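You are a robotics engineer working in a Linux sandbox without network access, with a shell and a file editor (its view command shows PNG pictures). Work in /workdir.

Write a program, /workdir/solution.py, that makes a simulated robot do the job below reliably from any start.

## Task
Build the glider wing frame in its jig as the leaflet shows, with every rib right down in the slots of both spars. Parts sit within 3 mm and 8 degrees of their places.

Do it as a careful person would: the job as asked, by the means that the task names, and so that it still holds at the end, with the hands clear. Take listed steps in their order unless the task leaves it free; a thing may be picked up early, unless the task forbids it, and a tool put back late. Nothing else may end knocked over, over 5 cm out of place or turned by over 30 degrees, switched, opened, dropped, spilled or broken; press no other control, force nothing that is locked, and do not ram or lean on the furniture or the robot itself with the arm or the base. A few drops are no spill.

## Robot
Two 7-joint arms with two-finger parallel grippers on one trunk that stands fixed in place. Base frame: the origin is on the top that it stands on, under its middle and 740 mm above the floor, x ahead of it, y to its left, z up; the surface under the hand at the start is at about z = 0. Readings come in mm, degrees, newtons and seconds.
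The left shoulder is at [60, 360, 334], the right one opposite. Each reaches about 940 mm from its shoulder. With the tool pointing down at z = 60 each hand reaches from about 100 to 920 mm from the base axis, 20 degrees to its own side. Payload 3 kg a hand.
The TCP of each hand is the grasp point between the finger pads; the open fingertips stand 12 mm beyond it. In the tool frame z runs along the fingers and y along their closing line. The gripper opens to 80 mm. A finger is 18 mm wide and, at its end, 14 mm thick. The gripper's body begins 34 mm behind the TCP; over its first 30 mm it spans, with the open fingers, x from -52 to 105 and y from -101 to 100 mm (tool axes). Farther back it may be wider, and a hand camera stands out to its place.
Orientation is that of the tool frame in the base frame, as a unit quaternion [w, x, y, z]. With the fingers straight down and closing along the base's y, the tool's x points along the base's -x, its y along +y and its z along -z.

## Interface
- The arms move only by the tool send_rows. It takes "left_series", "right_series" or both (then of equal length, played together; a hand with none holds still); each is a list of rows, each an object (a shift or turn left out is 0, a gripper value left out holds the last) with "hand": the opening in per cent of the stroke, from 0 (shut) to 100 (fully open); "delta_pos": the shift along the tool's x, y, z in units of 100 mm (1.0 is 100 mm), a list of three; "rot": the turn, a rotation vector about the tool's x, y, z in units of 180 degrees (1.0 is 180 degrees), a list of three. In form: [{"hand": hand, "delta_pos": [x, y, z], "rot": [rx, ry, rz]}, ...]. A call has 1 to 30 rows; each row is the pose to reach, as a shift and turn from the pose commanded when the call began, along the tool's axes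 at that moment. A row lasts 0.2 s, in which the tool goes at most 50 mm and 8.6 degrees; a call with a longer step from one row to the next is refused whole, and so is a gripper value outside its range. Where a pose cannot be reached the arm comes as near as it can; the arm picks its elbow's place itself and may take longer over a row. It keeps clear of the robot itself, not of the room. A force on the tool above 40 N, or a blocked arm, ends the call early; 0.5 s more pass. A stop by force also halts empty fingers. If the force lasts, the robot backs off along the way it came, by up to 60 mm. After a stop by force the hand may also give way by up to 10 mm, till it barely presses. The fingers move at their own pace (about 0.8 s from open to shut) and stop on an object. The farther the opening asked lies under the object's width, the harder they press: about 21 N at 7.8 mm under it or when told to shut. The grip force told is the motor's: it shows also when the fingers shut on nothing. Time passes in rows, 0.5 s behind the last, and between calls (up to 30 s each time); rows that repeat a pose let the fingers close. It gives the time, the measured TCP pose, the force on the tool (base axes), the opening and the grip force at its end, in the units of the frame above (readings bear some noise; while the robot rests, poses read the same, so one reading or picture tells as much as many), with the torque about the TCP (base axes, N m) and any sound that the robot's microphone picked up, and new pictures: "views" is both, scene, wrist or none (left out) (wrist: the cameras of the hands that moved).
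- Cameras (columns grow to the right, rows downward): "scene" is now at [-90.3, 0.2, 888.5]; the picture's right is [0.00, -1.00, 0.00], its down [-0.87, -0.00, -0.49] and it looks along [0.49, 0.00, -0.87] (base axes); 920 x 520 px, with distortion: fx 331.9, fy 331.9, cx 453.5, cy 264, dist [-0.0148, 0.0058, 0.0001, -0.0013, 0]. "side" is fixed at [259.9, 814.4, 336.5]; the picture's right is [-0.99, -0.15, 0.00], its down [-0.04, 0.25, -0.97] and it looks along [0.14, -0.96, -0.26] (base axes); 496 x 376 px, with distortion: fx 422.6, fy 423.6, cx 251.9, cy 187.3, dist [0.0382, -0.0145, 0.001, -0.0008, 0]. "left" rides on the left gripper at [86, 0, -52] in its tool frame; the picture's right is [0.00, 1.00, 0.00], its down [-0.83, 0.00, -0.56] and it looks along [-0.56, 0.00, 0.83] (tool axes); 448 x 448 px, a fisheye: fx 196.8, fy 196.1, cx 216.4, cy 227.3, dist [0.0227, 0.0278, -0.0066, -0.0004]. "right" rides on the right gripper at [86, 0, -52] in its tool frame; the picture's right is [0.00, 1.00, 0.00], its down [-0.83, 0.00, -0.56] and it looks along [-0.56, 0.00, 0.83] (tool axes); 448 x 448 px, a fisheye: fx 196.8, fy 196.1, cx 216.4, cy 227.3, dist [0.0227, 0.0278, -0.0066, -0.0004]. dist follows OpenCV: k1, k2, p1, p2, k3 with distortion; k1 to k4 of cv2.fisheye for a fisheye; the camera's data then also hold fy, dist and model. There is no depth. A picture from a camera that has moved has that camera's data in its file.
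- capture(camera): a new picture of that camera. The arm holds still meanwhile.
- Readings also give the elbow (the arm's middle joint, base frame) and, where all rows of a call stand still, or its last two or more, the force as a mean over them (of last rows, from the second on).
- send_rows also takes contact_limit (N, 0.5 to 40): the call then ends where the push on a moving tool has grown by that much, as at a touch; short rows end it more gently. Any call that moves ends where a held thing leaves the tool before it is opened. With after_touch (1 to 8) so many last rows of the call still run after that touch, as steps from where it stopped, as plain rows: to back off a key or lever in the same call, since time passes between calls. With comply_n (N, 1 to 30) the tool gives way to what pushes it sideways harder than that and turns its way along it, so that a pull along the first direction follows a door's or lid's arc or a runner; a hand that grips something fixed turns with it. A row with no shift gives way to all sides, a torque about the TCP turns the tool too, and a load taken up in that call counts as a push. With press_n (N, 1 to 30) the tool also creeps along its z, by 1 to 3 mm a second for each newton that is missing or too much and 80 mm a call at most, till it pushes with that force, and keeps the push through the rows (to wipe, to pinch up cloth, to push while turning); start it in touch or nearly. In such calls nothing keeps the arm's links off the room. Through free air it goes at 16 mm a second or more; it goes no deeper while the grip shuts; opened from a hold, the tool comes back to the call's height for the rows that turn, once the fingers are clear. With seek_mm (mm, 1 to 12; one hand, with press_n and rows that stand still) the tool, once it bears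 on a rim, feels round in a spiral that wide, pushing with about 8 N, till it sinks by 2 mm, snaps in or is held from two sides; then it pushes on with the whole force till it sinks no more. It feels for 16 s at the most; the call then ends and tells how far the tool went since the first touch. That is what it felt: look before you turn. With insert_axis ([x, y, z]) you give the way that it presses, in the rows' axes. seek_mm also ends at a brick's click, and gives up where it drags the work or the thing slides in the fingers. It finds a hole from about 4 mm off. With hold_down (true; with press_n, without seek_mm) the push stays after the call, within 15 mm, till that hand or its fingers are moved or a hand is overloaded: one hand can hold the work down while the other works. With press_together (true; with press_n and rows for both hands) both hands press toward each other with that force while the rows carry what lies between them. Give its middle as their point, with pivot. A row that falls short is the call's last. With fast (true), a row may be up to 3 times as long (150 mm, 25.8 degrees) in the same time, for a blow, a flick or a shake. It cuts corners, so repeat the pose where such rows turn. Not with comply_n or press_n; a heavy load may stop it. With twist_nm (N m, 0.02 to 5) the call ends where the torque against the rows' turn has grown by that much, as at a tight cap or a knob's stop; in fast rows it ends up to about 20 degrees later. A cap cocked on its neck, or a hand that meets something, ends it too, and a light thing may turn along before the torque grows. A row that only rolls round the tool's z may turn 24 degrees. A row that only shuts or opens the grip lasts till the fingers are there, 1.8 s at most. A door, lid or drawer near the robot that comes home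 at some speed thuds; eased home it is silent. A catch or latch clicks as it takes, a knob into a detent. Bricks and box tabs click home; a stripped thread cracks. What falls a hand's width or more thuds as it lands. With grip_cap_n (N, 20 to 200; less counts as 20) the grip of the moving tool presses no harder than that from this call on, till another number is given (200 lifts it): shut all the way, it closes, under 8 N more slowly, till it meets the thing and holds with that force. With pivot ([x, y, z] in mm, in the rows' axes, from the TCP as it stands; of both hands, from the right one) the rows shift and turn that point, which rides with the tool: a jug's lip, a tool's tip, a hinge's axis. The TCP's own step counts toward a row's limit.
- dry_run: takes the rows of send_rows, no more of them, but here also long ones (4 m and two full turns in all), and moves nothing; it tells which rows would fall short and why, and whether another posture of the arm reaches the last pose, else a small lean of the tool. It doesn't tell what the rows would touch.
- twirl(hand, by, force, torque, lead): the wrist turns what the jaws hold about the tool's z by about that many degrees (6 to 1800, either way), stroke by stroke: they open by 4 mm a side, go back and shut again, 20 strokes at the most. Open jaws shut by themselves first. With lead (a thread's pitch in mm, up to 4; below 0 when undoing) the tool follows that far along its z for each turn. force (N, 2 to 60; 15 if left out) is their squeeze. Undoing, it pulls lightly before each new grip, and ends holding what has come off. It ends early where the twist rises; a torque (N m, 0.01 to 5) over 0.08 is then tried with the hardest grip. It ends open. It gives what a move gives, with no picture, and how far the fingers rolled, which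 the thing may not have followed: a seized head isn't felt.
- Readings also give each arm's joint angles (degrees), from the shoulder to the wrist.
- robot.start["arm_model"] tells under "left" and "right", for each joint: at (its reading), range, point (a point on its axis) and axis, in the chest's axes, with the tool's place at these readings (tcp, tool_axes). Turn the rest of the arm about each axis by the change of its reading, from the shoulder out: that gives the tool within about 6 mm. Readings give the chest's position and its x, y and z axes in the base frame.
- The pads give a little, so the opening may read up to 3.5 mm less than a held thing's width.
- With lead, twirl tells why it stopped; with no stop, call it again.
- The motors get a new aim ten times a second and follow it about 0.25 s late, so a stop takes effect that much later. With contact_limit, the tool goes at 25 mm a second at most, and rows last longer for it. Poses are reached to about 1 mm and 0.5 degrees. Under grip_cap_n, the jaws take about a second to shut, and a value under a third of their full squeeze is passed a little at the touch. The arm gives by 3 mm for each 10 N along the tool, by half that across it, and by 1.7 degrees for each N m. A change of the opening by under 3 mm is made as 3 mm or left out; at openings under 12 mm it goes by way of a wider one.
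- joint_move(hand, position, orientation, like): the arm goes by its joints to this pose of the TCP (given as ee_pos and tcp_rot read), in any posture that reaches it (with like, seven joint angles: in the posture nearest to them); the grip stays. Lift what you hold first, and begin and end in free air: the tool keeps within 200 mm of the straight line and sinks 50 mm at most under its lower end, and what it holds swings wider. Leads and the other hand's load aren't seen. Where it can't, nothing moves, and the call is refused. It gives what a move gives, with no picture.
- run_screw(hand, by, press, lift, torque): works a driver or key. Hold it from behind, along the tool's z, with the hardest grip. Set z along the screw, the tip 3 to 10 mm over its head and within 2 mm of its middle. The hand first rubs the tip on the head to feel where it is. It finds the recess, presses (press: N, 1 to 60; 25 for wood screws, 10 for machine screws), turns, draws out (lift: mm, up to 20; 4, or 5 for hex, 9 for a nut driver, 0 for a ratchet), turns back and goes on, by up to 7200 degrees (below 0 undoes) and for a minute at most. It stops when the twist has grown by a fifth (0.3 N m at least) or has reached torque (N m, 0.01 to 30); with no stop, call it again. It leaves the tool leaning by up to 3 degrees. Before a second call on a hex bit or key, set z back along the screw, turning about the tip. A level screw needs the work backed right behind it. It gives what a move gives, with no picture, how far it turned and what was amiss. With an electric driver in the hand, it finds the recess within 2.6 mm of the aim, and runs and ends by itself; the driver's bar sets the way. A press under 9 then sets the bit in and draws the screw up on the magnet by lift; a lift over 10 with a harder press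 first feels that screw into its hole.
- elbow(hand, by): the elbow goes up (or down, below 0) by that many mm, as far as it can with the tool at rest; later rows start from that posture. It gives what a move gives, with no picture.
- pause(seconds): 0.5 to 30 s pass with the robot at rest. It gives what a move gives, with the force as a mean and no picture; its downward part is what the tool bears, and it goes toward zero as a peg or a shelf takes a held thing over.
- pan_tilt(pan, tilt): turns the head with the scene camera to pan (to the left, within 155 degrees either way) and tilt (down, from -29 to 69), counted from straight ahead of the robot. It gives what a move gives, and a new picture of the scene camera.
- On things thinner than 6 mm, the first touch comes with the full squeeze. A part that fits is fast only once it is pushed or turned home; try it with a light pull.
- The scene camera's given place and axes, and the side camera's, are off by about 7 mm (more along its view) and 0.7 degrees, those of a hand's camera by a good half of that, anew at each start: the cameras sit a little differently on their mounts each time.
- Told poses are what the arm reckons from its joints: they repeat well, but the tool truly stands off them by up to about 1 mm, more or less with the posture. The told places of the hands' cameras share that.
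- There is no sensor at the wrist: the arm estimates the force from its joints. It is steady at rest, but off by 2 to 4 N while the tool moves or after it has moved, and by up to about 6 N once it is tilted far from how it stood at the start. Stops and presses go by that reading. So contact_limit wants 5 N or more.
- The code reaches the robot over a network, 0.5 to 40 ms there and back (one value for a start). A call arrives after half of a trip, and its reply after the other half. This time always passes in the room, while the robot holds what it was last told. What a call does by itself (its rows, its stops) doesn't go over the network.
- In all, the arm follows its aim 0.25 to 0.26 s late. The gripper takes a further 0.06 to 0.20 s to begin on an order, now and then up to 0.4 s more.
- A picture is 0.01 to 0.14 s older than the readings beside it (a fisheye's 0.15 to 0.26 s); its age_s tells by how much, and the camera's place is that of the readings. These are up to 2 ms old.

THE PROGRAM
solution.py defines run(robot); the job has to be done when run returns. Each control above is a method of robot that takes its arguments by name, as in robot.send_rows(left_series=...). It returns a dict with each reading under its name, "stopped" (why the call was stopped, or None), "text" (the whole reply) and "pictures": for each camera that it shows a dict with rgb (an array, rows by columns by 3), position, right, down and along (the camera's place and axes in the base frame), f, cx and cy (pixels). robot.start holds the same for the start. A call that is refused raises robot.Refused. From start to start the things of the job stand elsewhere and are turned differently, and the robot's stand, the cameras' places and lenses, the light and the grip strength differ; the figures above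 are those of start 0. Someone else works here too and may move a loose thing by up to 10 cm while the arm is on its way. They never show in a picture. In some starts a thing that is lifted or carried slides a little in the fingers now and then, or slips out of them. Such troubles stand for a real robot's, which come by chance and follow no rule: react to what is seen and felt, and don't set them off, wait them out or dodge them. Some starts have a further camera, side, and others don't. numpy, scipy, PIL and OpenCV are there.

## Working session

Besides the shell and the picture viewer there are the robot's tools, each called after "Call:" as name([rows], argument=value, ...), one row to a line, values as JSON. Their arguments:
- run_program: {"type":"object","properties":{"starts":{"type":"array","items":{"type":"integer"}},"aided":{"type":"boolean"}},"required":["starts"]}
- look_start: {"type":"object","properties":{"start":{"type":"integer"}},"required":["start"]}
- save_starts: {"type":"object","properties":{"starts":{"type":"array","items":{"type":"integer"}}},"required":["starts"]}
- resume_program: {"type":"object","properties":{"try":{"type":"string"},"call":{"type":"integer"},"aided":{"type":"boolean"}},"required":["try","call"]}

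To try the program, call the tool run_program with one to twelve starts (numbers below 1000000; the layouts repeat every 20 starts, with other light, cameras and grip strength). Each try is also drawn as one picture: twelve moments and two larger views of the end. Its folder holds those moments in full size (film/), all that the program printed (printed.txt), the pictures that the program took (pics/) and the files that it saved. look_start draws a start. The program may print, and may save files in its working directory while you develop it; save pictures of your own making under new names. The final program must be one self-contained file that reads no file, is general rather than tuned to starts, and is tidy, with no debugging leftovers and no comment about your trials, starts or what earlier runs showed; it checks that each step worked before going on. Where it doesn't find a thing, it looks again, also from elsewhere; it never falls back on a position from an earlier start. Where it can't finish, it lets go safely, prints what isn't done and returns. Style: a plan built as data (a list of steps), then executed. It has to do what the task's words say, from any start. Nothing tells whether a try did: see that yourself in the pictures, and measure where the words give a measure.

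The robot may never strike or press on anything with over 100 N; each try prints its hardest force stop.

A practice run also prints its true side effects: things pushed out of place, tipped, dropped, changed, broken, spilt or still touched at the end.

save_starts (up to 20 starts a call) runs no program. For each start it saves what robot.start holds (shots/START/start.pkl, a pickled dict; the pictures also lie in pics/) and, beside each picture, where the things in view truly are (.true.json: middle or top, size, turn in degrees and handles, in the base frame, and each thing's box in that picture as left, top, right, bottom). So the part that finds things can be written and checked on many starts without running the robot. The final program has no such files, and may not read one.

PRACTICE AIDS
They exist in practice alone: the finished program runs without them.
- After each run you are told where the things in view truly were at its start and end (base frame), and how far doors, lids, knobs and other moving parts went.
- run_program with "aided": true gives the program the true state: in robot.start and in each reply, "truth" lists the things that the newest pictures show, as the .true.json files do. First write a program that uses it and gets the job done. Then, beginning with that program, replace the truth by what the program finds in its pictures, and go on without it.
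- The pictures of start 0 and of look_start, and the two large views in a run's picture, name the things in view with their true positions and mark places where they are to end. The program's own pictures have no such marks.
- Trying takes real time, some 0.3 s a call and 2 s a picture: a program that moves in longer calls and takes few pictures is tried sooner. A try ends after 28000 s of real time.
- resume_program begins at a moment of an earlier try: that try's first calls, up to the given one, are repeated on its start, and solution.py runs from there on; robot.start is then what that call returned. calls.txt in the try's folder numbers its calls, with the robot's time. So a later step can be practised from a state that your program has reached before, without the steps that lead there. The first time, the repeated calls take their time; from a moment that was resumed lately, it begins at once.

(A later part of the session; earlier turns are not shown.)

```bash
cd /workdir && cat src/c_kit.py src/d_arm.py
```

```text
# ---------------------------------------------------------------- the kit, as measured

ORANGE = Paint((2.45, 0.49, 0.07), 0.35, darkest=0.25)
WHITE = Paint((1.0, 1.0, 1.0), 0.25, darkest=1.7)
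BLUE = Paint((0.19, 0.65, 2.16), 0.4)
YELLOW = Paint((1.85, 1.1, 0.05), 0.25)
GREEN = Paint((0.7, 1.25, 1.05), 0.14)
LIGHT_WOOD = Paint((1.45, 1.02, 0.53), 0.2, darkest=0.4)
DARK_WOOD = Paint((1.95, 0.75, 0.3), 0.35, brightest=0.6)
BLACK = Paint((1.0, 1.0, 1.0), 0.45, brightest=0.35)
INK = Paint((0.85, 1.1, 1.05), 0.4, brightest=0.55)

# The jig's frame: the origin is on the board, in the middle of the main spar's line; x points to the rear spar.
BOARD_HEIGHT = 9.0
REAR_AT, TUBE_AT, TUBE_SEAT = 62.0, 22.0, 19.0
STATIONS = {30: 200, 90: 180, 150: 160}


def slot(at, width, mouth, floor):
    """Outline of a slot with a chamfered mouth, as met when going round the part."""
    s = np.sign(floor - mouth)
    side = [(width / 2 + 0.8, mouth), (width / 2, mouth + 1.2 * s), (width / 2, floor)]
    return [(at - s * a, b) for a, b in side] + [(at + s * a, b) for a, b in side[::-1]]


def spar_shape(height):
    slots = [p for at in (150, 90, 30, -30, -90, -150) for p in slot(at, 6.8, height, height / 2)]
    return Shape(Prism([(-170, 0), (170, 0), (170, height)] + slots + [(-170, height)], -2.5, 2.5))


def rib_top(x, chord, height):
    """Height of a rib's upper edge at x behind its main notch."""
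    s = np.clip(x / chord + 0.3, 0, 1)
    nose = 0.3 + 0.7 * np.sqrt(np.clip(1 - (1 - s / 0.3) ** 2, 0, 1))
    tail = 0.03 + 9.7 * (0.2969 * s**0.5 - 0.126 * s - 0.3516 * s**2 + 0.2843 * s**3 - 0.1015 * s**4)
    return height * np.where(s < 0.3, nose, tail) + np.interp(s, (0, 0.07, 0.25, 0.43, 0.8, 1), (-0.15, -0.4, 0, -0.25, 0, 0.4))


def rib_shape(chord, height):
    s = np.array([0, .004, .012, .025, .05, .08, .12, .17, .23, .3, .37, .45, .55, .65, .75, .85, .93, 1])
    x = (s - 0.3) * chord
    under = [(a, 0.3 * height * (1 - np.sqrt(1 - (1 - b / 0.17) ** 2))) for a, b in zip(x, s) if 0 < b < 0.18]
    top = [(a, rib_top(a, chord, height)) for a in x[::-1] if abs(a - TUBE_AT) > 7]
    notch = slot(TUBE_AT, 8.8, rib_top(TUBE_AT, chord, height), TUBE_SEAT)
    top = [p for p in top if p[0] > TUBE_AT] + notch + [p for p in top if p[0] < TUBE_AT]
    return Shape(Prism(under + slot(0, 5.8, 0, 10.3) + slot(REAR_AT, 5.8, 0, 7.3) + [(x[-1], 0)] + top, -3, 3))


def strokes(*ends):
    """Points and directions along printed lines, each given by its two ends."""
    rows = [(p, unit(np.subtract(b, a))) for a, b in ends for p in np.linspace(a, b, int(np.linalg.norm(np.subtract(b, a)) / 5) + 1)]
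    return np.array(rows).transpose(1, 0, 2)


def pattern(yes, no):
    """Probes for sweep(): places that have the paint, and places that have not."""
    return np.array([(*p, 1 / len(yes)) for p in yes] + [(*p, -1 / len(no)) for p in no])


def rectangle(x0, x1, y0, y1, z, step=20):
    xs, ys = (np.arange(a + step / 2, b, step) for a, b in ((x0, x1), (y0, y1)))
    return [(x, y, z) for x in xs for y in (y0, y1)] + [(x, y, z) for x in (x0, x1) for y in ys]


def top_pattern(shape):
    """Probes along the top of an upright part, beside it and beyond its ends."""
    x, y, z = shape.points.T
    ridge = [(at, z[np.abs(x - at) < 4].max()) for at in np.linspace(x.min() + 4, x.max() - 4, 14)]
    beyond = [(at + s * d, top) for s, (at, top) in ((-1, ridge[0]), (1, ridge[-1])) for d in (11, 15, 19, 23)]

    def pairs(places, apart):
        return [(at, s * apart, top) for at, top in places for s in (-1, 1)]

    return pattern(pairs(ridge, 0.6 * y.max()), pairs(ridge[::2], y.max() + 7) + pairs(beyond, 0.6 * y.max()))


def borders(panels, scale):
    """Points along the borders of the leaflet's panels, drawn to this scale about their middles."""
    corners = np.array(panels, float)
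    corners = scale * corners + (1 - scale) * corners.mean(1, keepdims=True)
    points = np.concatenate([corners + t * (np.roll(corners, 1, 1) - corners) for t in (0.2, 0.5, 0.8)])
    return SHEET(np.insert(points.reshape(-1, 2), 2, 0, axis=1))


JIG_SHAPE = Shape(box(-75, 155, -195, 195, -BOARD_HEIGHT, 0), spacing=20)
JIG_RIM = Shape(*[box(x, x + 5, -195, 195, -BOARD_HEIGHT, 0) for x in (-75, 150)], spacing=1000)
JIG_PATTERN = pattern(rectangle(-63, 143, -183, 183, 0, 40) + [(x, y, 0) for x in (-10, 10, 23, 52, 72, 85) for y in (-60, 0, 60)],
                      rectangle(-73, 153, -193, 193, 0, 40) + [(x, y, 0) for x in (0, REAR_AT) for y in range(-160, 161, 40)])
JIG_LINES = strokes(*[((a, s * y, 0), (b, s * y, 0)) for y, chord in STATIONS.items() for s in (-1, 1)
                      for a, b in ((5 - 0.3 * chord, -8), (8, 54), (70, 0.7 * chord - 5))],
                    *[((x, a, 0), (x, b, 0)) for x in (0, REAR_AT) for a, b in ((-82, -38), (-22, 22), (38, 82))])

# Beyond the racks the hands stay above the height of a carton, and they never leave the bench sideways.
KEEP_OUT = Shape(*[box(-900, 900, *sorted((s * near, s * 1500)), -100, top) for s in (-1, 1) for near, top in ((415, 45), (475, 1500))],
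                 spacing=1000)

# The leaflet's frame: the origin is on the table, under the middle of the sheet's foot; x points away from the reader.
SHEET = Pose((0, 0, 6), turn(Y, -60))
LEAFLET_SHAPE = Shape(box(0, 300, -210, 210, -120, 0, SHEET), box(0, 193, -210, 210, 0, 4), spacing=20)
DARK_PANELS = [[(225, 196), (262, 167), (226, 75), (190, 103)], [(50, 62), (86, 31), (50, -61), (14, -30)],
               [(79, -75), (79, -192), (12, -192), (12, -75)]]
LEAFLET_PATTERN = pattern(borders(DARK_PANELS, 0.85), borders(DARK_PANELS, 1.15))


@dataclass(eq=False)
class Kind:
    """A kind of part. Its frame: x along it, y across it, z up from its underside."""
    name: str
    paint: Paint
    shape: Shape    # the first prism bears the paint
    count: int
    width: float    # between the fingers
    grip: tuple     # where the TCP is on it
    openings: tuple
    leans: tuple    # (pitch, roll) that the hand may have on it, the best first
    reversible: bool = True

    def __post_init__(self):
        self.painted = Shape(self.shape.prisms[0])
        self.pattern = top_pattern(self.painted)
        low, high = self.painted.points.min(0), self.painted.points.max(0)
        self.middle, self.length = (low + high) / 2, high[0] - low[0]

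    def turned(self, pose, yaw):
        """The pose turned about the part's middle."""
        return pose * Pose(self.middle - turn(Z, yaw) @ self.middle, turn(Z, yaw))

    def twins(self, pose):
        """The poses in which the part looks the same as in this one."""
        return [pose, self.turned(pose, 180)] if self.reversible else [pose]


def rib_kind(name, paint, chord, height):
    return Kind(name, paint, rib_shape(chord, height), 2, 6, (3.5, 0, 30), (20,), ((14, 0), (19, 0), (7, 0)), reversible=False)


ACROSS = Pose(R=turn(Z, 90))
ROLLS = tuple((0, side * roll) for roll in (0, 8, 14, 19, 23, 27) for side in (1, -1))
SADDLE_SHAPE = Shape(Prism([(-20, 0)] + slot(0, 5.8, 0, 15) + [(20, 0), (20, 17), (-20, 17)], -26, 26, ACROSS),
                     box(-10.5, 10.5, -6, 6, 17, 35), box(-15, 15, -6, 6, 17, 20), box(-14.5, 14.5, -2.5, 2.5, 38, 40))

MAIN_SPAR = Kind('main spar', LIGHT_WOOD, spar_shape(20), 1, 5, (0, 0, 20), (22, 27), ROLLS)
REAR_SPAR = Kind('rear spar', DARK_WOOD, spar_shape(14), 1, 5, (0, 0, 14), (22, 16), ROLLS)
ORANGE_RIB = rib_kind('orange rib', ORANGE, 200, 31)
WHITE_RIB = rib_kind('white rib', WHITE, 180, 29)
BLUE_RIB = rib_kind('blue rib', BLUE, 160, 27)
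TUBE = Kind('carbon tube', BLACK, Shape(box(-170, 170, -4, 4, 0, 8)), 1, 8, (0, 0, 15), (18, 14, 12), ROLLS)
SADDLE = Kind('servo saddle', YELLOW, SADDLE_SHAPE, 1, 12, (0, 0, 34), (34,), ((0, 0), (10, 0), (-10, 0), (-20, 0)))
SADDLE_BY_ENDS = Kind('servo saddle', YELLOW, joined([(SADDLE_SHAPE, ACROSS.inv())]), 1, 52, (0, 0, 17), (68,),
                      tuple((pitch, 0) for pitch in (0, 10, -10, -18, -25)))
KINDS = [MAIN_SPAR, REAR_SPAR, ORANGE_RIB, WHITE_RIB, BLUE_RIB, TUBE, SADDLE]


# ---------------------------------------------------------------- the arms

HAND_POINTS = Shape(
    Prism([(-102, -100), (102, -100), (102, -48), (98, -39), (88, -33.5), (-88, -33.5), (-98, -39), (-102, -48)], -26, 26, ACROSS),
    Prism([(26, -100), (108, -85), (108, -45), (72, -45)], -15, 15),
    box(-54, -26, -16, 16, -84, -42),
    Prism([(50 * np.cos(a), 50 * np.sin(a)) for a in np.radians(range(0, 360, 45))], -260, -100, Pose(R=turn(X, 90))),
    spacing=12).points
FINGER_POINTS = Shape(Prism([(0, 12), (0, -34), (26, -34), (26, -28), (14, -5), (14, 12)], -9, 9, ACROSS), spacing=3).points


def finger_points(opening):
    one = FINGER_POINTS + Y * opening / 2
    return np.r_[one, one * (1, -1, 1)]


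def hand_cover(gap):
    """Palm and fingers as they hide things from the hand's camera, a little generous."""
    sections = [(11, gap / 2 - 0.3, gap / 2 + 17, -10, 13.5), (12, gap / 2 + 1, gap / 2 + 28, -36, -9)]
    fingers = [box(-half, half, *sorted((s * inner, s * outer)), z0, z1) for half, inner, outer, z0, z1 in sections for s in (-1, 1)]
    return Shape(*fingers, box(-30, 26, -104, 104, -110, -31), spacing=100)


def attitude(yaw=0, pitch=0, roll=0):
    """The tool pointing down, then turned and leant. Unturned, it has its camera on the robot's side."""
    return turn(Z, yaw) @ turn(Y, pitch) @ turn(X, roll) @ turn(Y, 180)


def heading(tool):
    return float(np.degrees(np.arctan2(-tool.R[0, 1], tool.R[1, 1])))


class Trouble(Exception):
    """Something did not go as planned."""


class Arm:
    """One arm: its readings, the pose it was last sent to, its camera and what it holds."""

    def __init__(self, robot, side):
        self.robot, self.side = robot, side
        self.sign = 1 if side == 'left' else -1
        self.shoulder, self.bias = np.array([60, 360 * self.sign, 334]), np.zeros(3)
        self.read(robot.start)
        self.aim = self.pose
        self.mount = self.pose.inv() * View(robot.start['pictures'][side]).pose
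        self.kind = self.held = self.source = None

    def read(self, reply):
        w, *xyz = reply[f'{self.side}_tcp_rot']
        self.pose = Pose(reply[f'{self.side}_ee_pos'] + self.bias, Rotation.from_quat([*xyz, w]).as_matrix())
        self.push = reply[f'{self.side}_force'][2]
        self.gap = reply[f'{self.side}_finger_gap']
        self.joints = list(reply[f'{self.side}_joint angles'])

    def correct(self, shift):
        """Shifts all readings, so that both arms agree on where things are."""
        self.bias, self.pose, self.aim = self.bias + shift, self.pose.shifted(shift), self.aim.shifted(shift)

    def twist(self, tool):
        """About how far the last joint is from its middle in this pose."""
        x, y, _ = tool.p - self.shoulder
        return abs(np.degrees(np.arctan2(y, x)) - heading(tool))

    def strain(self, tool):
        """By how many mm or degrees the pose lies outside the arm's easy reach."""
        wrist = tool((0, 0, -210)) - self.shoulder
        span = np.hypot(np.hypot(*wrist[:2]) - 88, wrist[2])
        return max(0, 235 - span, span - 690, self.twist(tool) - 150)

    def send(self, poses, opening=None, **options):
        """Sends the tool through the poses, one to a row, and returns the last reply."""
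        hand = {} if opening is None else {'hand': opening / 0.8}
        for first in range(0, len(poses), 30):
            some = poses[first:first + 30]
            rows = [{'delta_pos': (step[:3] / 100).tolist(), 'rot': (step[3:] / 180).tolist(), **hand} for step in map(self.aim.to, some)]
            reply = self.robot.send_rows(**{f'{self.side}_series': rows}, **options)
            self.read(reply)
            self.aim = self.pose if reply['stopped'] else some[-1]
            if reply['stopped']:
                break
        if self.kind and self.gap < self.kind.width - 3:
            name, self.kind = self.kind.name, None
            raise Trouble(f'the {name} has slipped out of the fingers')
        return reply

    def move(self, *goals, pace=45, opening=None, **options):
        """Moves through free air by way of the goals, and checks that the hand has arrived."""
        poses = [pose for start, end in zip((self.aim, *goals), goals) for pose in between(start, end, pace, 8)]
        stopped = self.send(poses, opening, **options)['stopped']
        if stopped or (self.aim.off(self.pose) > (4, 3)).any():
            self.aim = self.pose
            raise Trouble(f'the {self.side} hand did not arrive ({stopped or "out of reach"})')
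        self.aim = self.aim.nudged(0.4 * self.aim.to(self.pose))

    def unwind(self):
        """Turns the upper arm so that the elbow leans a little inward, away from the room's walls."""
        swing, lift, roll = self.joints[:3]
        inward = 20 * self.sign
        if abs(roll - inward) > 10:
            x, y, z, w = Rotation.from_matrix(self.aim.R).as_quat().tolist()
            self.read(self.robot.joint_move(hand=self.side, position=(self.aim.p - self.bias).tolist(), orientation=[w, x, y, z],
                                            like=[swing + roll - inward, lift, inward] + self.joints[3:]))

    def grip(self, opening):
        self.send([self.aim] * 4, opening)

    def look(self):
        view = View(self.send([self.aim] * 2, views='wrist')['pictures'][self.side])
        view.pose, view.covers = self.pose * self.mount, [(hand_cover(self.gap), self.pose)]
        return view

    def press(self, home, goal, force):
        """Sinks straight toward home, till goal mm above it or till it pushes with the force.

        Under a push the arm gives outward from its shoulder, so the aim leans against that.
        Takes the push off again and returns the height reached.
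        """
        rows, ease = (2, 0.5) if self.kind else (4, 2.0)
        free, drift, outward = self.push, np.zeros(3), unit((home.p - self.shoulder) * (1, 1, 0))
        asked = height = self.pose.p[2] - home.p[2]
        while height > goal + 0.7 and asked > goal - 12 and self.push - free < force:
            asked -= np.clip(min(height - goal, 0.3 * (force + 2 - self.push + free)), 1.2, 3)
            drift = (drift - 0.5 * (self.pose.p - home.p) * (1, 1, 0)).clip(-1, 1)
            step = self.aim.to(home.shifted(drift - 0.12 * max(self.push - free, 0) * outward + asked * Z))
            stopped = self.send([self.aim.nudged(step * (n + 1) / rows) for n in range(rows)])['stopped']
            height = min(height, self.pose.p[2] - home.p[2])
            if stopped:
                break
        self.send(between(self.aim, Pose(self.pose.p + ease * Z, self.aim.R), 3, 8))
        return height
```

```bash
cd /workdir && sed -n 1,270p src/e_bench.py
```

```text
# ---------------------------------------------------------------- finding, taking and fitting parts

HEAD_TURNS = [(0, 0), (18, -4), (-18, -4), (0, -12)]
LOOSE_SEARCH = [(0, 0), (0, 1.5), (0, -1.5), (-1.5, 0), (1.5, 0), (0, 3), (0, -3)]
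RIB_STARTED = 6.8   # no higher than this over its seat, a rib is in the main spar's slot


@dataclass
class Grasp:
    """How to take a part: the tool's pose, the way up from there, and the part's pose in the tool."""
    tool: Pose
    up: np.ndarray
    held: Pose
    opening: float

    @property
    def ready(self):
        return self.tool.shifted(45 * self.up)


class Bench:
    """What is known of the bench, and the skills for working at it."""

    def __init__(self, robot):
        self.robot = robot
        self.left, self.right = Arm(robot, 'left'), Arm(robot, 'right')
        self.head_error = Pose()
        self.jig = self.leaflet = None
        self.loose = {kind: [] for kind in KINDS}
        self.seated, self.emptied = [], []
        self.last_arm = self.left

    # -- what stands where

    def fitted(self):
        """The parts already in their seats, as bodies."""
        return [(kind.shape, self.jig * seat) for kind, seat in self.seated]

    def fixed(self):
        return [(JIG_SHAPE, self.jig), (LEAFLET_SHAPE, self.leaflet)] + self.fitted()

    def lookalikes(self):
        """What has the colours of loose parts but is none."""
        return [(JIG_RIM, self.jig), (LEAFLET_SHAPE, self.leaflet)] + self.fitted()

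    def is_seated(self, seat):
        return any(seat is other for _, other in self.seated)

    def missing(self, kind):
        return kind.count - sum(other is kind for other, _ in self.seated)

    def bodies(self, without=None):
        """All that can hide a part or be knocked, but for the loose part with the pose without."""
        loose = [(kind.shape, pose) for kind, poses in self.loose.items() for pose in poses[:self.missing(kind)] if pose is not without]
        return self.fixed() + loose

    def room(self, arm, tool, points, bodies):
        """How far these points of the tool stay from everything, up to 20 mm; less where the pose strains the arm."""
        return min(clearance(tool(points), bodies + [(KEEP_OUT, self.jig)]), 20 - 10 * arm.strain(tool))

    # -- moving about

    def travel(self, arm, goal, opening=None):
        """Takes the hand to the goal by the first of several ways that keeps clear, else by the clearest."""
        def raised(pose):
            return pose.shifted(max(0, 120 - pose.p[2]) * Z)

        def in_aisle(pose):
            return raised(pose).shifted((175 - self.jig.inv()(pose.p)[0]) * self.jig.R @ X)

        start, bodies = arm.aim, self.bodies()
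        points = np.r_[HAND_POINTS, finger_points(max(arm.gap, opening or 0))[::5]]
        if arm.kind:
            points = np.r_[points, arm.held(arm.kind.shape.points[::3])]
        halfway = Pose((in_aisle(start).p + in_aisle(goal).p) / 2, attitude((heading(start) + heading(goal)) / 2))
        enough = min(self.room(arm, pose, points, bodies) for pose in (start, goal)) - 1
        best = (-np.inf, None)
        for way in ([goal], [raised(start), raised(goal), goal], [raised(start), in_aisle(start), halfway, in_aisle(goal), raised(goal), goal]):
            room = min(self.room(arm, pose, points, bodies) for a, b in zip([start] + way, way) for pose in between(a, b, 25, 15))
            best = max(best, (room, way), key=lambda option: option[0])
            if room >= enough:
                break
        arm.move(*best[1], pace=30 if arm.kind else 45, opening=opening)

    def parking(self, arm):
        return self.jig * Pose((265, 340 * arm.sign, 250), attitude())

    def park(self, *arms):
        for arm in arms:
            if arm.aim.off(self.parking(arm))[0] > 10:
                self.travel(arm, self.parking(arm))
            arm.unwind()

    def draw_back(self):
        """Takes both hands from where they began, first toward the robot and then to the sides."""
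        for arm in (self.left, self.right):
            arm.move(arm.aim.shifted((min(0, 500 - arm.aim.p[0]), 0, 20)), self.parking(arm), opening=22)

    # -- the head's camera

    def head_views(self, first=0):
        """Pictures from the head, each time turned another way."""
        middle = self.jig((150, 0, 0)) if self.jig else 400 * X
        for pan, tilt in HEAD_TURNS[first:] + HEAD_TURNS[:first]:
            reply = self.robot.pan_tilt(pan=float(np.degrees(np.arctan2(middle[1], middle[0] + 90)) + pan), tilt=62 + tilt)
            view = View(reply['pictures']['scene'])
            view.pose = view.pose * self.head_error
            yield view

    def spot_jig(self):
        """A view from the head that shows the jig, and the jig's pose in it."""
        for view in self.head_views():
            for _, rough in sweep([view], GREEN, JIG_PATTERN, [], (450, 0), 400, 3, np.arange(-90, 90, 1.5), (BOARD_HEIGHT,))[:2]:
                pose, share = fit_lines(JIG_LINES, rough, [view], [], (5, 5, 0, 0, 0, 2), np.zeros(6), (3, 2))
                if share > 0.45:
                    return view, pose
        raise Trouble('the jig is not to be seen')

    def find_jig(self):
        self.jig = self.spot_jig()[1]

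    def find_leaflet(self):
        for view in self.head_views():
            for score, pose in sweep([view], INK, LEAFLET_PATTERN, [(JIG_SHAPE, self.jig)], (550, 0), 300, 2, range(-45, 46))[:1]:
                if score > 0.45:
                    self.leaflet = pose
                    return
        raise Trouble('the leaflet is not to be seen')

    def calibrate_head(self):
        """Corrects the head's camera till it sees the jig where the hands' cameras do."""
        view, seen = self.spot_jig()
        told, view.pose = view.pose, self.jig * seen.inv() * view.pose
        fit_lines(JIG_LINES, self.jig, [view], [], np.zeros(6), (7, 7, 10, 0.5, 0.5, 0.5), (2, 2))
        self.head_error = self.head_error * told.inv() * view.pose

    def take_stock(self, attempt=0):
        """Lists for each kind the places where such a part is seen, the likeliest first.

        Later attempts look with the head turned another way, and with the hands' cameras.
        """
        views = [next(self.head_views(attempt % len(HEAD_TURNS)))]
        if attempt > 1:
            views += [self.left.look(), self.right.look()]
        masks = self.lookalikes() if attempt else self.fixed()
        for kind in filter(self.missing, KINDS):
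            yaws, lifts = np.arange(-90, 90 if kind.reversible else 270, 1.5), (0 if kind is SADDLE else 8,)
            peaks = [peak for view in views for peak in sweep([view], kind.paint, kind.pattern, masks, self.jig((170, 0, 0)), 430, 3, yaws, lifts)]
            self.loose[kind] = []
            for score, pose in sorted(peaks, key=lambda peak: -peak[0]):
                taken = [(kind.shape, other) for other in self.loose[kind]] + [(KEEP_OUT, self.jig)]
                if score > 0.3 and clearance(pose([kind.middle]), taken) > 10:
                    self.loose[kind].append(pose if abs(pose.yaw) <= 90 else kind.turned(pose, 180))

    # -- the hands' cameras

    def calibrate(self, side):
        """Shows the jig's lines to a hand's camera from several sides: this fixes both the camera and the jig."""
        arm = getattr(self, side)
        for height in (90, 125):
            views = []
            for yaw, pitch in ((-55, 25), (0, 14), (90, 28), (90, -15)):
                R = attitude(-arm.sign * yaw, pitch)
                self.travel(arm, self.jig * Pose((45, 0, height) + turn(Z, -arm.sign * yaw) @ (pitch + 20, 0, 0), R))
                views.append(arm.look())
            yaws = self.jig.yaw + np.arange(-4, 4.1, 0.5)
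            for _, rough in sweep(views, GREEN, JIG_PATTERN, [], self.jig.p, 50, 1.5, yaws, (BOARD_HEIGHT,))[:1]:
                pose, share = fit_lines(JIG_LINES, rough, views, [], (10, 10, 2, 0, 0, 2), (4, 4, 4, 0.5, 0.5, 0.5), (12, 6, 3, 2))
                if share > 0.6:
                    arm.mount = arm.pose.inv() * views[-1].pose
                    if arm is self.left:
                        self.jig = Pose((*pose.p[:2], BOARD_HEIGHT), pose.R)
                    arm.correct(self.jig.p - pose.p)
                    self.park(arm)
                    return
        raise Trouble(f"the {side} hand's camera does not make out the jig's lines")

    def viewpoint(self, arm, kind, pose):
        """A pose of the tool from which its camera sees the whole part, from above and from one side."""
        points, bodies, cover = np.r_[HAND_POINTS, finger_points(arm.gap)[::5]], self.bodies(), hand_cover(arm.gap)
        part, options = pose(kind.shape.points[::7]), []
        for yaw, pitch, bearing, height in itertools.product(range(0, 360, 45), (0, 14), (0, 180, 45, 135, 225, 315), (140, 175)):
            R = attitude(pose.yaw + yaw, pitch)
            tool = Pose(pose(kind.middle + 75 * turn(Z, bearing) @ Y) + height * Z - R @ arm.mount.p, R)
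            camera = tool * arm.mount
            seen = (unit(part - camera.p) @ camera.R[:, 2] > 0.55) & ~hidden(part, camera.p, [(cover, tool)])
            cost = 30 * (1 - seen.mean()) + 0.03 * (height - 140) + 4 * bool(bearing % 180)
            cost += 0.01 * arm.twist(tool) + 0.005 * np.linalg.norm(tool.p - self.jig((100, 0, 0)))
            options.append((self.room(arm, tool, points, bodies) - cost, tool))
        merit, tool = max(options, key=lambda option: option[0])
        if merit < 0:
            raise Trouble(f'there is no room to look at the {kind.name}')
        return tool

    def match(self, kind, pose, views, others):
        """Fits an upright part that stands within a few mm of the pose. Returns its pose and how well it fits."""
        yaw = 600 / kind.length
        for spans, blur in (((8, 5, 7, 0, 0, yaw), 1.5), ((3, 1.5, 2.5, 0, 0, yaw / 3), 1), ((12, 0, 0, 0, 0, 0), 1)):
            pose = align(kind.painted, kind.paint, pose, views, others + [(kind.shape, pose)], spans, blur)
        return refine(kind.shape, pose, views, others, (2, 2, 2, 0.5, 0.2, 2))

    def recognise(self, kind, view, near, others):
        """The pose of the part that the view shows within a hand's width or so of the place near, or None."""
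        yaws = np.arange(0, 180 if kind.reversible else 360, 1.0)
        peaks = [peak for lift in (0, 8)
                 for _, peak in sweep([view], kind.paint, kind.pattern, self.lookalikes(), near(kind.middle), 170, 2, yaws, (lift,))[:2]]
        turns = (0, 90) if kind is SADDLE else (0,) if kind.reversible else (0, 180)
        fits = [self.match(kind, kind.turned(start, yaw), [view], others) for start in [near] + peaks for yaw in turns]
        pose, share = max(fits, key=lambda fit: fit[1])
        return pose if share > 0.5 else None

    def confirm(self, kind, view, pose, others):
        """Corrects the part's place across and its turn in a view along it. Returns its pose and how well it fits."""
        pose = align(kind.painted, kind.paint, pose, [view], others + [(kind.shape, pose)], (0, 2, 0, 0, 0, 150 / kind.length))
        return refine(kind.shape, pose, [view], others, (0.2, 2, 0.1, 0.5, 0.1, 2))

    def jig_in(self, view, parts, others):
        """The jig's pose as the view shows it by these seated parts. That takes the arm's own error out of a measurement."""
        if len(parts) < 2:
            return self.jig
        return refine(joined([(kind.shape, seat) for kind, seat in parts]), self.jig, [view], others, (1, 1, 0.3, 0, 0, 0.2))[0]

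    # -- taking a part

    def plan_grasp(self, arm, kind, pose, others, seat=None, least=0.25):
        """The grasp with enough room, both here and at the seat, that leans least; None if there is none."""
        options = []
        for way, (rank, (pitch, roll)) in itertools.product(kind.twins(pose), enumerate(kind.leans)):
            held = Pose(kind.grip, attitude(0, pitch)).inv()
            tipped = Pose(way.p + kind.width / 2 * abs(np.sin(np.radians(roll))) * Z, turn(Z, way.yaw) @ turn(X, roll))
            tool, up = tipped * held.inv(), tipped.R @ Z
            hand = min(self.room(arm, at, HAND_POINTS, others) for at in (tool, tool.shifted(45 * up)))
            if seat:
                hand = min(hand, self.room(arm, self.seat_for(arm, kind, seat, held) * held.inv(), HAND_POINTS, self.fixed()))
            for opening, aside in itertools.product(kind.openings, (0, 1, -1)):
                grasp = Grasp(tool * Pose(aside * Y), up, held, opening)
                tips = grasp.tool(finger_points(opening))
                fingers = min(clearance(tips, others + [(kind.shape, pose)]), tips[:, 2].min())
                options.append((min(hand / 10, fingers / 2.5, 1) - 0.005 * rank - 0.05 * abs(aside) - 1e-4 * arm.twist(tool), grasp))
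        merit, grasp = max(options, key=lambda option: option[0])
        return grasp if merit > least else None

    def seat_for(self, arm, kind, seat, held):
        """The part's pose in its seat, the way round that suits the arm."""
        return min(kind.twins(self.jig * seat), key=lambda pose: arm.twist(pose * held.inv()))

    def pick(self, kind, seat):
        """Takes a loose part of the kind and returns the arm that holds it.

        Of two ribs it takes the one across the jig from the seat. A place where the hand finds nothing is struck off.
        """
        self.park(self.left, self.right)
        places = self.loose[kind]
        for _ in range(8):
            if not places:
                break
            index = min(range(len(places[:self.missing(kind)])), key=lambda n: self.jig.inv()(places[n].p)[1] * seat.p[1])
            rough, others = places[index], self.bodies(without=places[index])
            arm = self.right if self.jig.inv()(rough(kind.middle))[1] < -150 else self.left
            self.park(self.left if arm is self.right else self.right)
            self.travel(arm, self.viewpoint(arm, kind, rough), kind.openings[0])
            places[index] = pose = self.recognise(kind, arm.look(), rough, others)
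            if not pose:
                del places[index]
                continue
            if np.linalg.norm(pose(kind.middle) - rough(kind.middle)) > 40:
                continue
            grasp = self.plan_grasp(arm, kind, pose, others, seat)
            if not grasp:
                places[index] = self.set_aside(arm, kind, pose, others, seat)
```

```bash
cd /workdir && sed -n 270,520p src/e_bench.py; cat src/f_plan.py
```

```text
                places[index] = self.set_aside(arm, kind, pose, others, seat)
                continue
            self.travel(arm, grasp.ready, grasp.opening)
            pose, share = self.confirm(kind, arm.look(), pose, others)
            grasp = self.plan_grasp(arm, kind, pose, others, seat)
            if share > 0.35 and grasp:
                places[index] = pose
                self.take(arm, kind, grasp)
                self.emptied.append((kind.shape, places.pop(index)))
                return arm
        raise Trouble(f'no {kind.name} is to be found')

    def straddle(self, arm, kind, grasp):
        """Lowers the open fingers round the part. Where a tip catches at a narrow gap, it tries a little to either side."""
        self.travel(arm, grasp.ready, grasp.opening)
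        for aside in (0, 1, -1, 2, -2):
            tool = grasp.tool * Pose(aside * Y)
            near = tool.shifted(15 * grasp.up)
            arm.send(between(arm.aim, near, 10, 8) + between(near, tool, 5, 8), contact_limit=12)
            short = arm.pose.off(tool)[0]
            if short < 3:
                return
            if short > 10:
                break
        raise Trouble(f'the fingers meet something at the {kind.name}')

    def take(self, arm, kind, grasp, play=1.5):
        """Closes the fingers on the part, which may lie askew by play mm between them, and lifts it."""
        self.straddle(arm, kind, grasp)
        arm.grip(0)
        if not -3 < arm.gap - kind.width < play:
            arm.grip(grasp.opening)
            raise Trouble(f'the fingers have missed the {kind.name}')
        slip = grasp.held.to(arm.pose.inv() * grasp.tool * grasp.held)
        arm.kind, arm.held, arm.source = kind, grasp.held.nudged(slip * (1, 0, 1, 0, 1, 0)), grasp
        arm.move(arm.aim.shifted(15 * grasp.up), pace=5)
        arm.move(grasp.ready, pace=15)

    def set_down(self, arm, pose, up=Z):
        """Lowers the held part into the pose, or till it touches, and lets go."""
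        home = pose * arm.held.inv()
        self.travel(arm, home.shifted(45 * up))
        arm.send(between(arm.aim, home.shifted(15 * up), 10, 8) + between(home.shifted(15 * up), home, 2, 8), contact_limit=10)
        self.let_go(arm, arm.source.opening, 45 * up)

    def let_go(self, arm, opening, away):
        arm.kind = None
        arm.grip(opening)
        arm.move(arm.aim.shifted(2 * unit(away)), arm.aim.shifted(away), pace=15)

    def set_aside(self, arm, kind, pose, others, seat):
        """Moves the saddle, held by its ends, to the nearest place with room to take it properly. Returns that place."""
        holds = (pose * Pose(R=turn(Z, 90 + skew)) for skew in (0, 15, -15, 28, -28, 40, -40) if kind is SADDLE)
        grasp = next(filter(None, (self.plan_grasp(arm, SADDLE_BY_ENDS, hold, others, least=0.75) for hold in holds)), None)
        moves = sorted(itertools.product(range(-200, 1, 25), range(-75, 76, 25), range(-60, 61, 30)), key=np.linalg.norm)
        for dx, dy, yaw in moves if grasp else ():
            place = Pose(pose.p + self.jig.R @ (dx, dy, 0), turn(Z, yaw) @ pose.R)
            tool = place * pose.inv() * grasp.tool
            if (self.room(arm, tool, HAND_POINTS, others) > 12 and clearance(place(kind.shape.points[::3]), others + self.emptied) > 20
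                    and all(self.plan_grasp(arm, kind, kind.turned(place, skew), others, seat, 0.9) for skew in (-12, 12))):
                self.take(arm, SADDLE_BY_ENDS, grasp, play=20)
                self.set_down(arm, tool * arm.held)
                return place
        raise Trouble(f'there is no room to take the {kind.name}')

    # -- fitting a part

    def level(self, arm, seat):
        """Rests the held rib on top of both spars, beside its slots. That undoes a swing in the fingers and tells its height there."""
        rest = self.jig * seat * Pose((9, 12 * np.sign(seat.p[1]), 19.4), turn(Y, 5.5))
        home = rest * arm.held.inv()
        self.travel(arm, home.shifted(35 * Z))
        arm.move(home.shifted(14 * Z), pace=6, contact_limit=12)
        height = arm.press(home, -5, 8)
        arm.held = home.shifted(height * Z).inv() * rest
        arm.move(arm.aim.shifted(20 * Z), pace=10)

    def line_up(self, arm, seat, height, slack):
        """Holds the part this high over its seat and measures both in one picture. slack: how far it may have moved in the fingers.

        Returns the pose in which the tool has the part in its seat.
        """
        kind = arm.kind
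        seat = self.jig.inv() * self.seat_for(arm, kind, seat, arm.held)
        over = (self.jig * seat * arm.held.inv()).shifted(height * Z)
        if arm.aim.off(over)[0] > 40:
            self.travel(arm, over.shifted(25 * Z))
        arm.move(over, pace=10, contact_limit=12)
        view, pose = arm.look(), arm.pose * arm.held
        for share, blur, doubt in ((1, 1.5, 0.1), (1 / 3, 1, 0.02)):
            pose = align(kind.shape.lengthwise(), kind.paint, pose, [view], [], np.multiply(slack, share), blur, doubt)
        pose, _ = refine(kind.shape, pose, [view], self.fitted(), np.maximum(np.multiply(slack, 0.12), (0, 0.4, 0.3, 0.5, 0.2, 0.3)))
        arm.held = arm.pose.inv() * pose
        return self.jig_in(view, self.seated, [(kind.shape, pose)]) * seat * arm.held.inv()

    def try_at(self, arm, home, offset, height, goal, force):
        """Lowers the held part from the height toward goal, at an offset from its seat. Returns the height reached."""
        spot = home.shifted(self.jig.R @ (*offset, 0))
        arm.send(between(arm.aim, spot.shifted(height * Z), 3, 8) + [spot.shifted(height * Z)])
        return arm.press(spot, goal, force)

    def insert(self, arm, seat, clear):
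        """Lowers a part that fits loosely from the height clear into its seat. Where it bears on something, it is lifted and measured anew."""
        for offset in LOOSE_SEARCH:
            home = self.line_up(arm, seat, clear + 8, (9, 0, 8, 0, 12 if arm.kind is SADDLE else 6, 0))
            if self.try_at(arm, home, offset, clear + 2, -5, 11) < clear / 3:
                return
            arm.send(between(arm.aim, arm.aim.shifted((home.p[2] + clear + 15 - arm.aim.p[2]) * Z), 5, 8))
        raise Trouble(f'the {arm.kind.name} does not go into its seat')

    def start_rib(self, arm, seat):
        """Pushes the held rib, nose down, onto the main spar. Its notch grips the spar, so from then on it is not drawn back."""
        for along in (0, -1.5, 1.5):
            self.level(arm, seat)
            home = self.line_up(arm, seat * Pose(R=turn(Y, -6)), 28, (8, 0, 0, 0, 0, 0))
            height = self.try_at(arm, home, (along, 0), 22, RIB_STARTED - 1.3, 22)
            if height < 14:
                return self.find_slot(arm, Pose((arm.pose.p[0], *home.p[1:]), home.R), height)
            arm.send(between(arm.aim, home.shifted(40 * Z), 5, 8))
        raise Trouble(f'the {arm.kind.name} does not go onto the main spar')

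    def find_slot(self, arm, home, height):
        """Works a rib that bears on the rim of its slot along the spar, each way in turn, till it sinks in."""
        def slid():
            return (arm.pose.p - home.p) @ self.jig.R @ Y

        before = np.inf
        for way in (arm.sign, -arm.sign, arm.sign):
            pull = 1.3
            while height > RIB_STARTED and way * slid() < 3.5 and pull < 12:
                sinking = height < before - 0.7
                pull += 0 if sinking else 1.2
                before, height = height, self.try_at(arm, home, (0, slid() if sinking else way * pull), height, RIB_STARTED - 1.3, 22)

    def release(self, arm, seat, away):
        """Leaves the held part in its seat."""
        self.seated.append((arm.kind, seat))
        self.last_arm = arm
        self.let_go(arm, max(13, 1.6 * arm.kind.width), away * Z)

    def lay(self, kind, seat, clear):
        """Fits a spar, the tube or the saddle, which goes home while it is held."""
        if not self.is_seated(seat):
            arm = self.pick(kind, seat)
            self.insert(arm, seat, clear)
            self.release(arm, seat, 50)
        return self.check(self.last_arm, kind, seat)

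    def slot_in(self, kind, seat):
        """Fits a rib, which is started while it is held and then pressed home."""
        if not self.is_seated(seat):
            arm = self.pick(kind, seat)
            self.start_rib(arm, seat)
            self.release(arm, seat, 20)
        self.press_home(self.last_arm, kind, seat, 13)

    def press_home(self, arm, kind, seat, proud):
        """Presses a rib, which stands up to proud mm high, into both spars in turn with one fingertip."""
        outline = kind.shape.points[:, ::2]

        def press(x, above, goal, force):
            under = outline[np.abs(outline[:, 0] - x) < 9]
            tips = self.jig * seat * Pose((x, 5.5, (under[:, 1] + np.tan(np.radians(10)) * (under[:, 0] - x)).max()), attitude(0, 10))
            home = tips.nudged((0, 0, -12, 0, 0, 0))
            over = Pose((*home.p[:2], BOARD_HEIGHT + outline[:, 1].max() + 12 + proud + 8), home.R)
            if arm.aim.off(over)[0] > 100:
                self.travel(arm, over.shifted(20 * Z), 0)
            arm.move(over, pace=25, opening=0)
            arm.move(home.shifted((above + 2) * Z), pace=4)
            height = arm.press(home, goal, force)
            arm.move(over, pace=10)
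            return height

        rear = press(REAR_AT, proud, 2.5, 20) if proud > 5 else proud
        main = min(proud, 6)
        for force in (20, 28, 32):
            main = press(-5, main + 1, -3, force)
            rear = press(REAR_AT, rear + 1, -3, force)
            if max(main, rear) < 1.4:
                break
        arm.move(arm.aim.shifted(30 * Z))
        if not all(-2 < height < 2.2 for height in (main, rear)):
            raise Trouble(f'the {kind.name} stands {main:.1f} mm high at the main spar and {rear:.1f} mm at the rear one')

    def press_ribs(self):
        """Feels that each rib is still right down, and presses it again."""
        self.park(self.right)
        for kind, seat in sorted((part for part in self.seated if not part[0].reversible), key=lambda part: part[1].p[1]):
            self.press_home(self.left, kind, seat, 4)

    def check(self, arm, kind, seat):
        """Looks whether a fitted part is in its seat, and returns how far along itself it is off."""
        self.travel(arm, self.viewpoint(arm, kind, self.jig * seat))
        view, rest = arm.look(), [part for part in self.seated if part[1] is not seat]
        jig = self.jig_in(view, rest, [(kind.shape, self.jig * seat)])
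        pose, others = jig * seat, [(other.shape, jig * at) for other, at in rest]
        start = align(kind.painted, kind.paint, pose, [view], others + [(kind.shape, pose)], (25 if kind is TUBE else 5, 0, 0, 0, 0, 0))
        seen, share = refine(kind.shape, start, [view], others, (2, 0.7, 0.5, 1, 0.3, 0.3))
        off = np.abs(pose.to(seen))
        if share < 0.35 or (off > (30 if kind is TUBE else 3, 3, 3, 8, 3, 3)).any():
            self.seated.remove((kind, seat))
            raise Trouble(f'the {kind.name} is not in its seat')
        return pose.to(seen)[0]

    def lay_tube(self, kind, seat, clear):
        """Lays the tube in the notches, and slides it along them till it stands out alike at both ends."""
        off, held = self.lay(kind, seat, clear), Pose(kind.grip, attitude()).inv()
        arm = self.last_arm
        tool = self.seat_for(arm, kind, seat, held) * held.inv()
        for _ in range(3):
            if abs(off) < 1.3:
                break
            self.travel(arm, tool.shifted(45 * Z), 13)
            arm.move(tool, pace=10, contact_limit=12)
            arm.grip(0)
            arm.move(tool.shifted(-off * (self.jig * seat).R @ X), pace=2)
            self.let_go(arm, 13, 50 * Z)
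            off = self.check(arm, kind, seat)
        if abs(off) > 2:
            raise Trouble(f'the {kind.name} lies {abs(off):.1f} mm off the middle')

    def hands_clear(self):
        """Puts back what a hand still holds, lifts the hands off the work and parks them."""
        for arm in (self.left, self.right):
            if arm.aim.p[2] < 90:
                arm.move(arm.aim.shifted(2 * Z), arm.aim.shifted(-35 * arm.aim.R @ Z), pace=6)
            if arm.kind:
                self.set_down(arm, arm.source.tool * arm.source.held, arm.source.up)
            self.park(arm)

    def recover(self, attempt):
        """Makes ready for another attempt: hands clear, and a fresh look at where the parts are."""
        if self.jig:
            self.hands_clear()
        if self.leaflet:
            self.take_stock(attempt)


# ---------------------------------------------------------------- the job


def along_span(x, z):
    return Pose((x, 0, z), turn(Z, 90))


PLAN = [
    ('find the jig', Bench.find_jig, {}),
    ('draw the hands back', Bench.draw_back, {}),
    ('find the leaflet', Bench.find_leaflet, {}),
    ("calibrate the left hand's camera", Bench.calibrate, {'side': 'left'}),
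    ("calibrate the right hand's camera", Bench.calibrate, {'side': 'right'}),
    ("calibrate the head's camera", Bench.calibrate_head, {}),
    ('measure where the leaflet stands', Bench.find_leaflet, {}),
    ('find the parts', Bench.take_stock, {}),
    ('rear spar into the jig', Bench.lay, {'kind': REAR_SPAR, 'seat': along_span(REAR_AT, 0), 'clear': 12}),
    ('main spar into the jig', Bench.lay, {'kind': MAIN_SPAR, 'seat': along_span(0, 0), 'clear': 12}),
    *[(f'{side} {kind.name} into both spars', Bench.slot_in, {'kind': kind, 'seat': Pose(sign * station * Y)})
      for kind, station in zip((ORANGE_RIB, WHITE_RIB, BLUE_RIB), STATIONS) for side, sign in (('right', -1), ('left', 1))],
    ('every rib right down', Bench.press_ribs, {}),
    ('carbon tube into the notches', Bench.lay_tube, {'kind': TUBE, 'seat': along_span(TUBE_AT, TUBE_SEAT), 'clear': 14}),
    ('servo saddle astride the rear spar', Bench.lay, {'kind': SADDLE, 'seat': along_span(REAR_AT, 0), 'clear': 25}),
    ('hands clear', Bench.hands_clear, {}),
]


ATTEMPTS = 4


def carry_out(bench, name, skill, arguments):
    """Does one step of the plan, if need be in several attempts. Tells whether it is done."""
    for attempt in range(ATTEMPTS):
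        try:
            if attempt:
                bench.recover(attempt)
            skill(bench, **arguments)
            return True
        except (Trouble, bench.robot.Refused) as trouble:
            print(f'{name}: {trouble}')
    return False


def run(robot):
    bench = Bench(robot)
    for number, step in enumerate(PLAN):
        if not carry_out(bench, *step):
            print('Not done:', '; '.join(name for name, _, _ in PLAN[number:]))
            carry_out(bench, *PLAN[-1])
            return
    print('The wing frame is built.')
```

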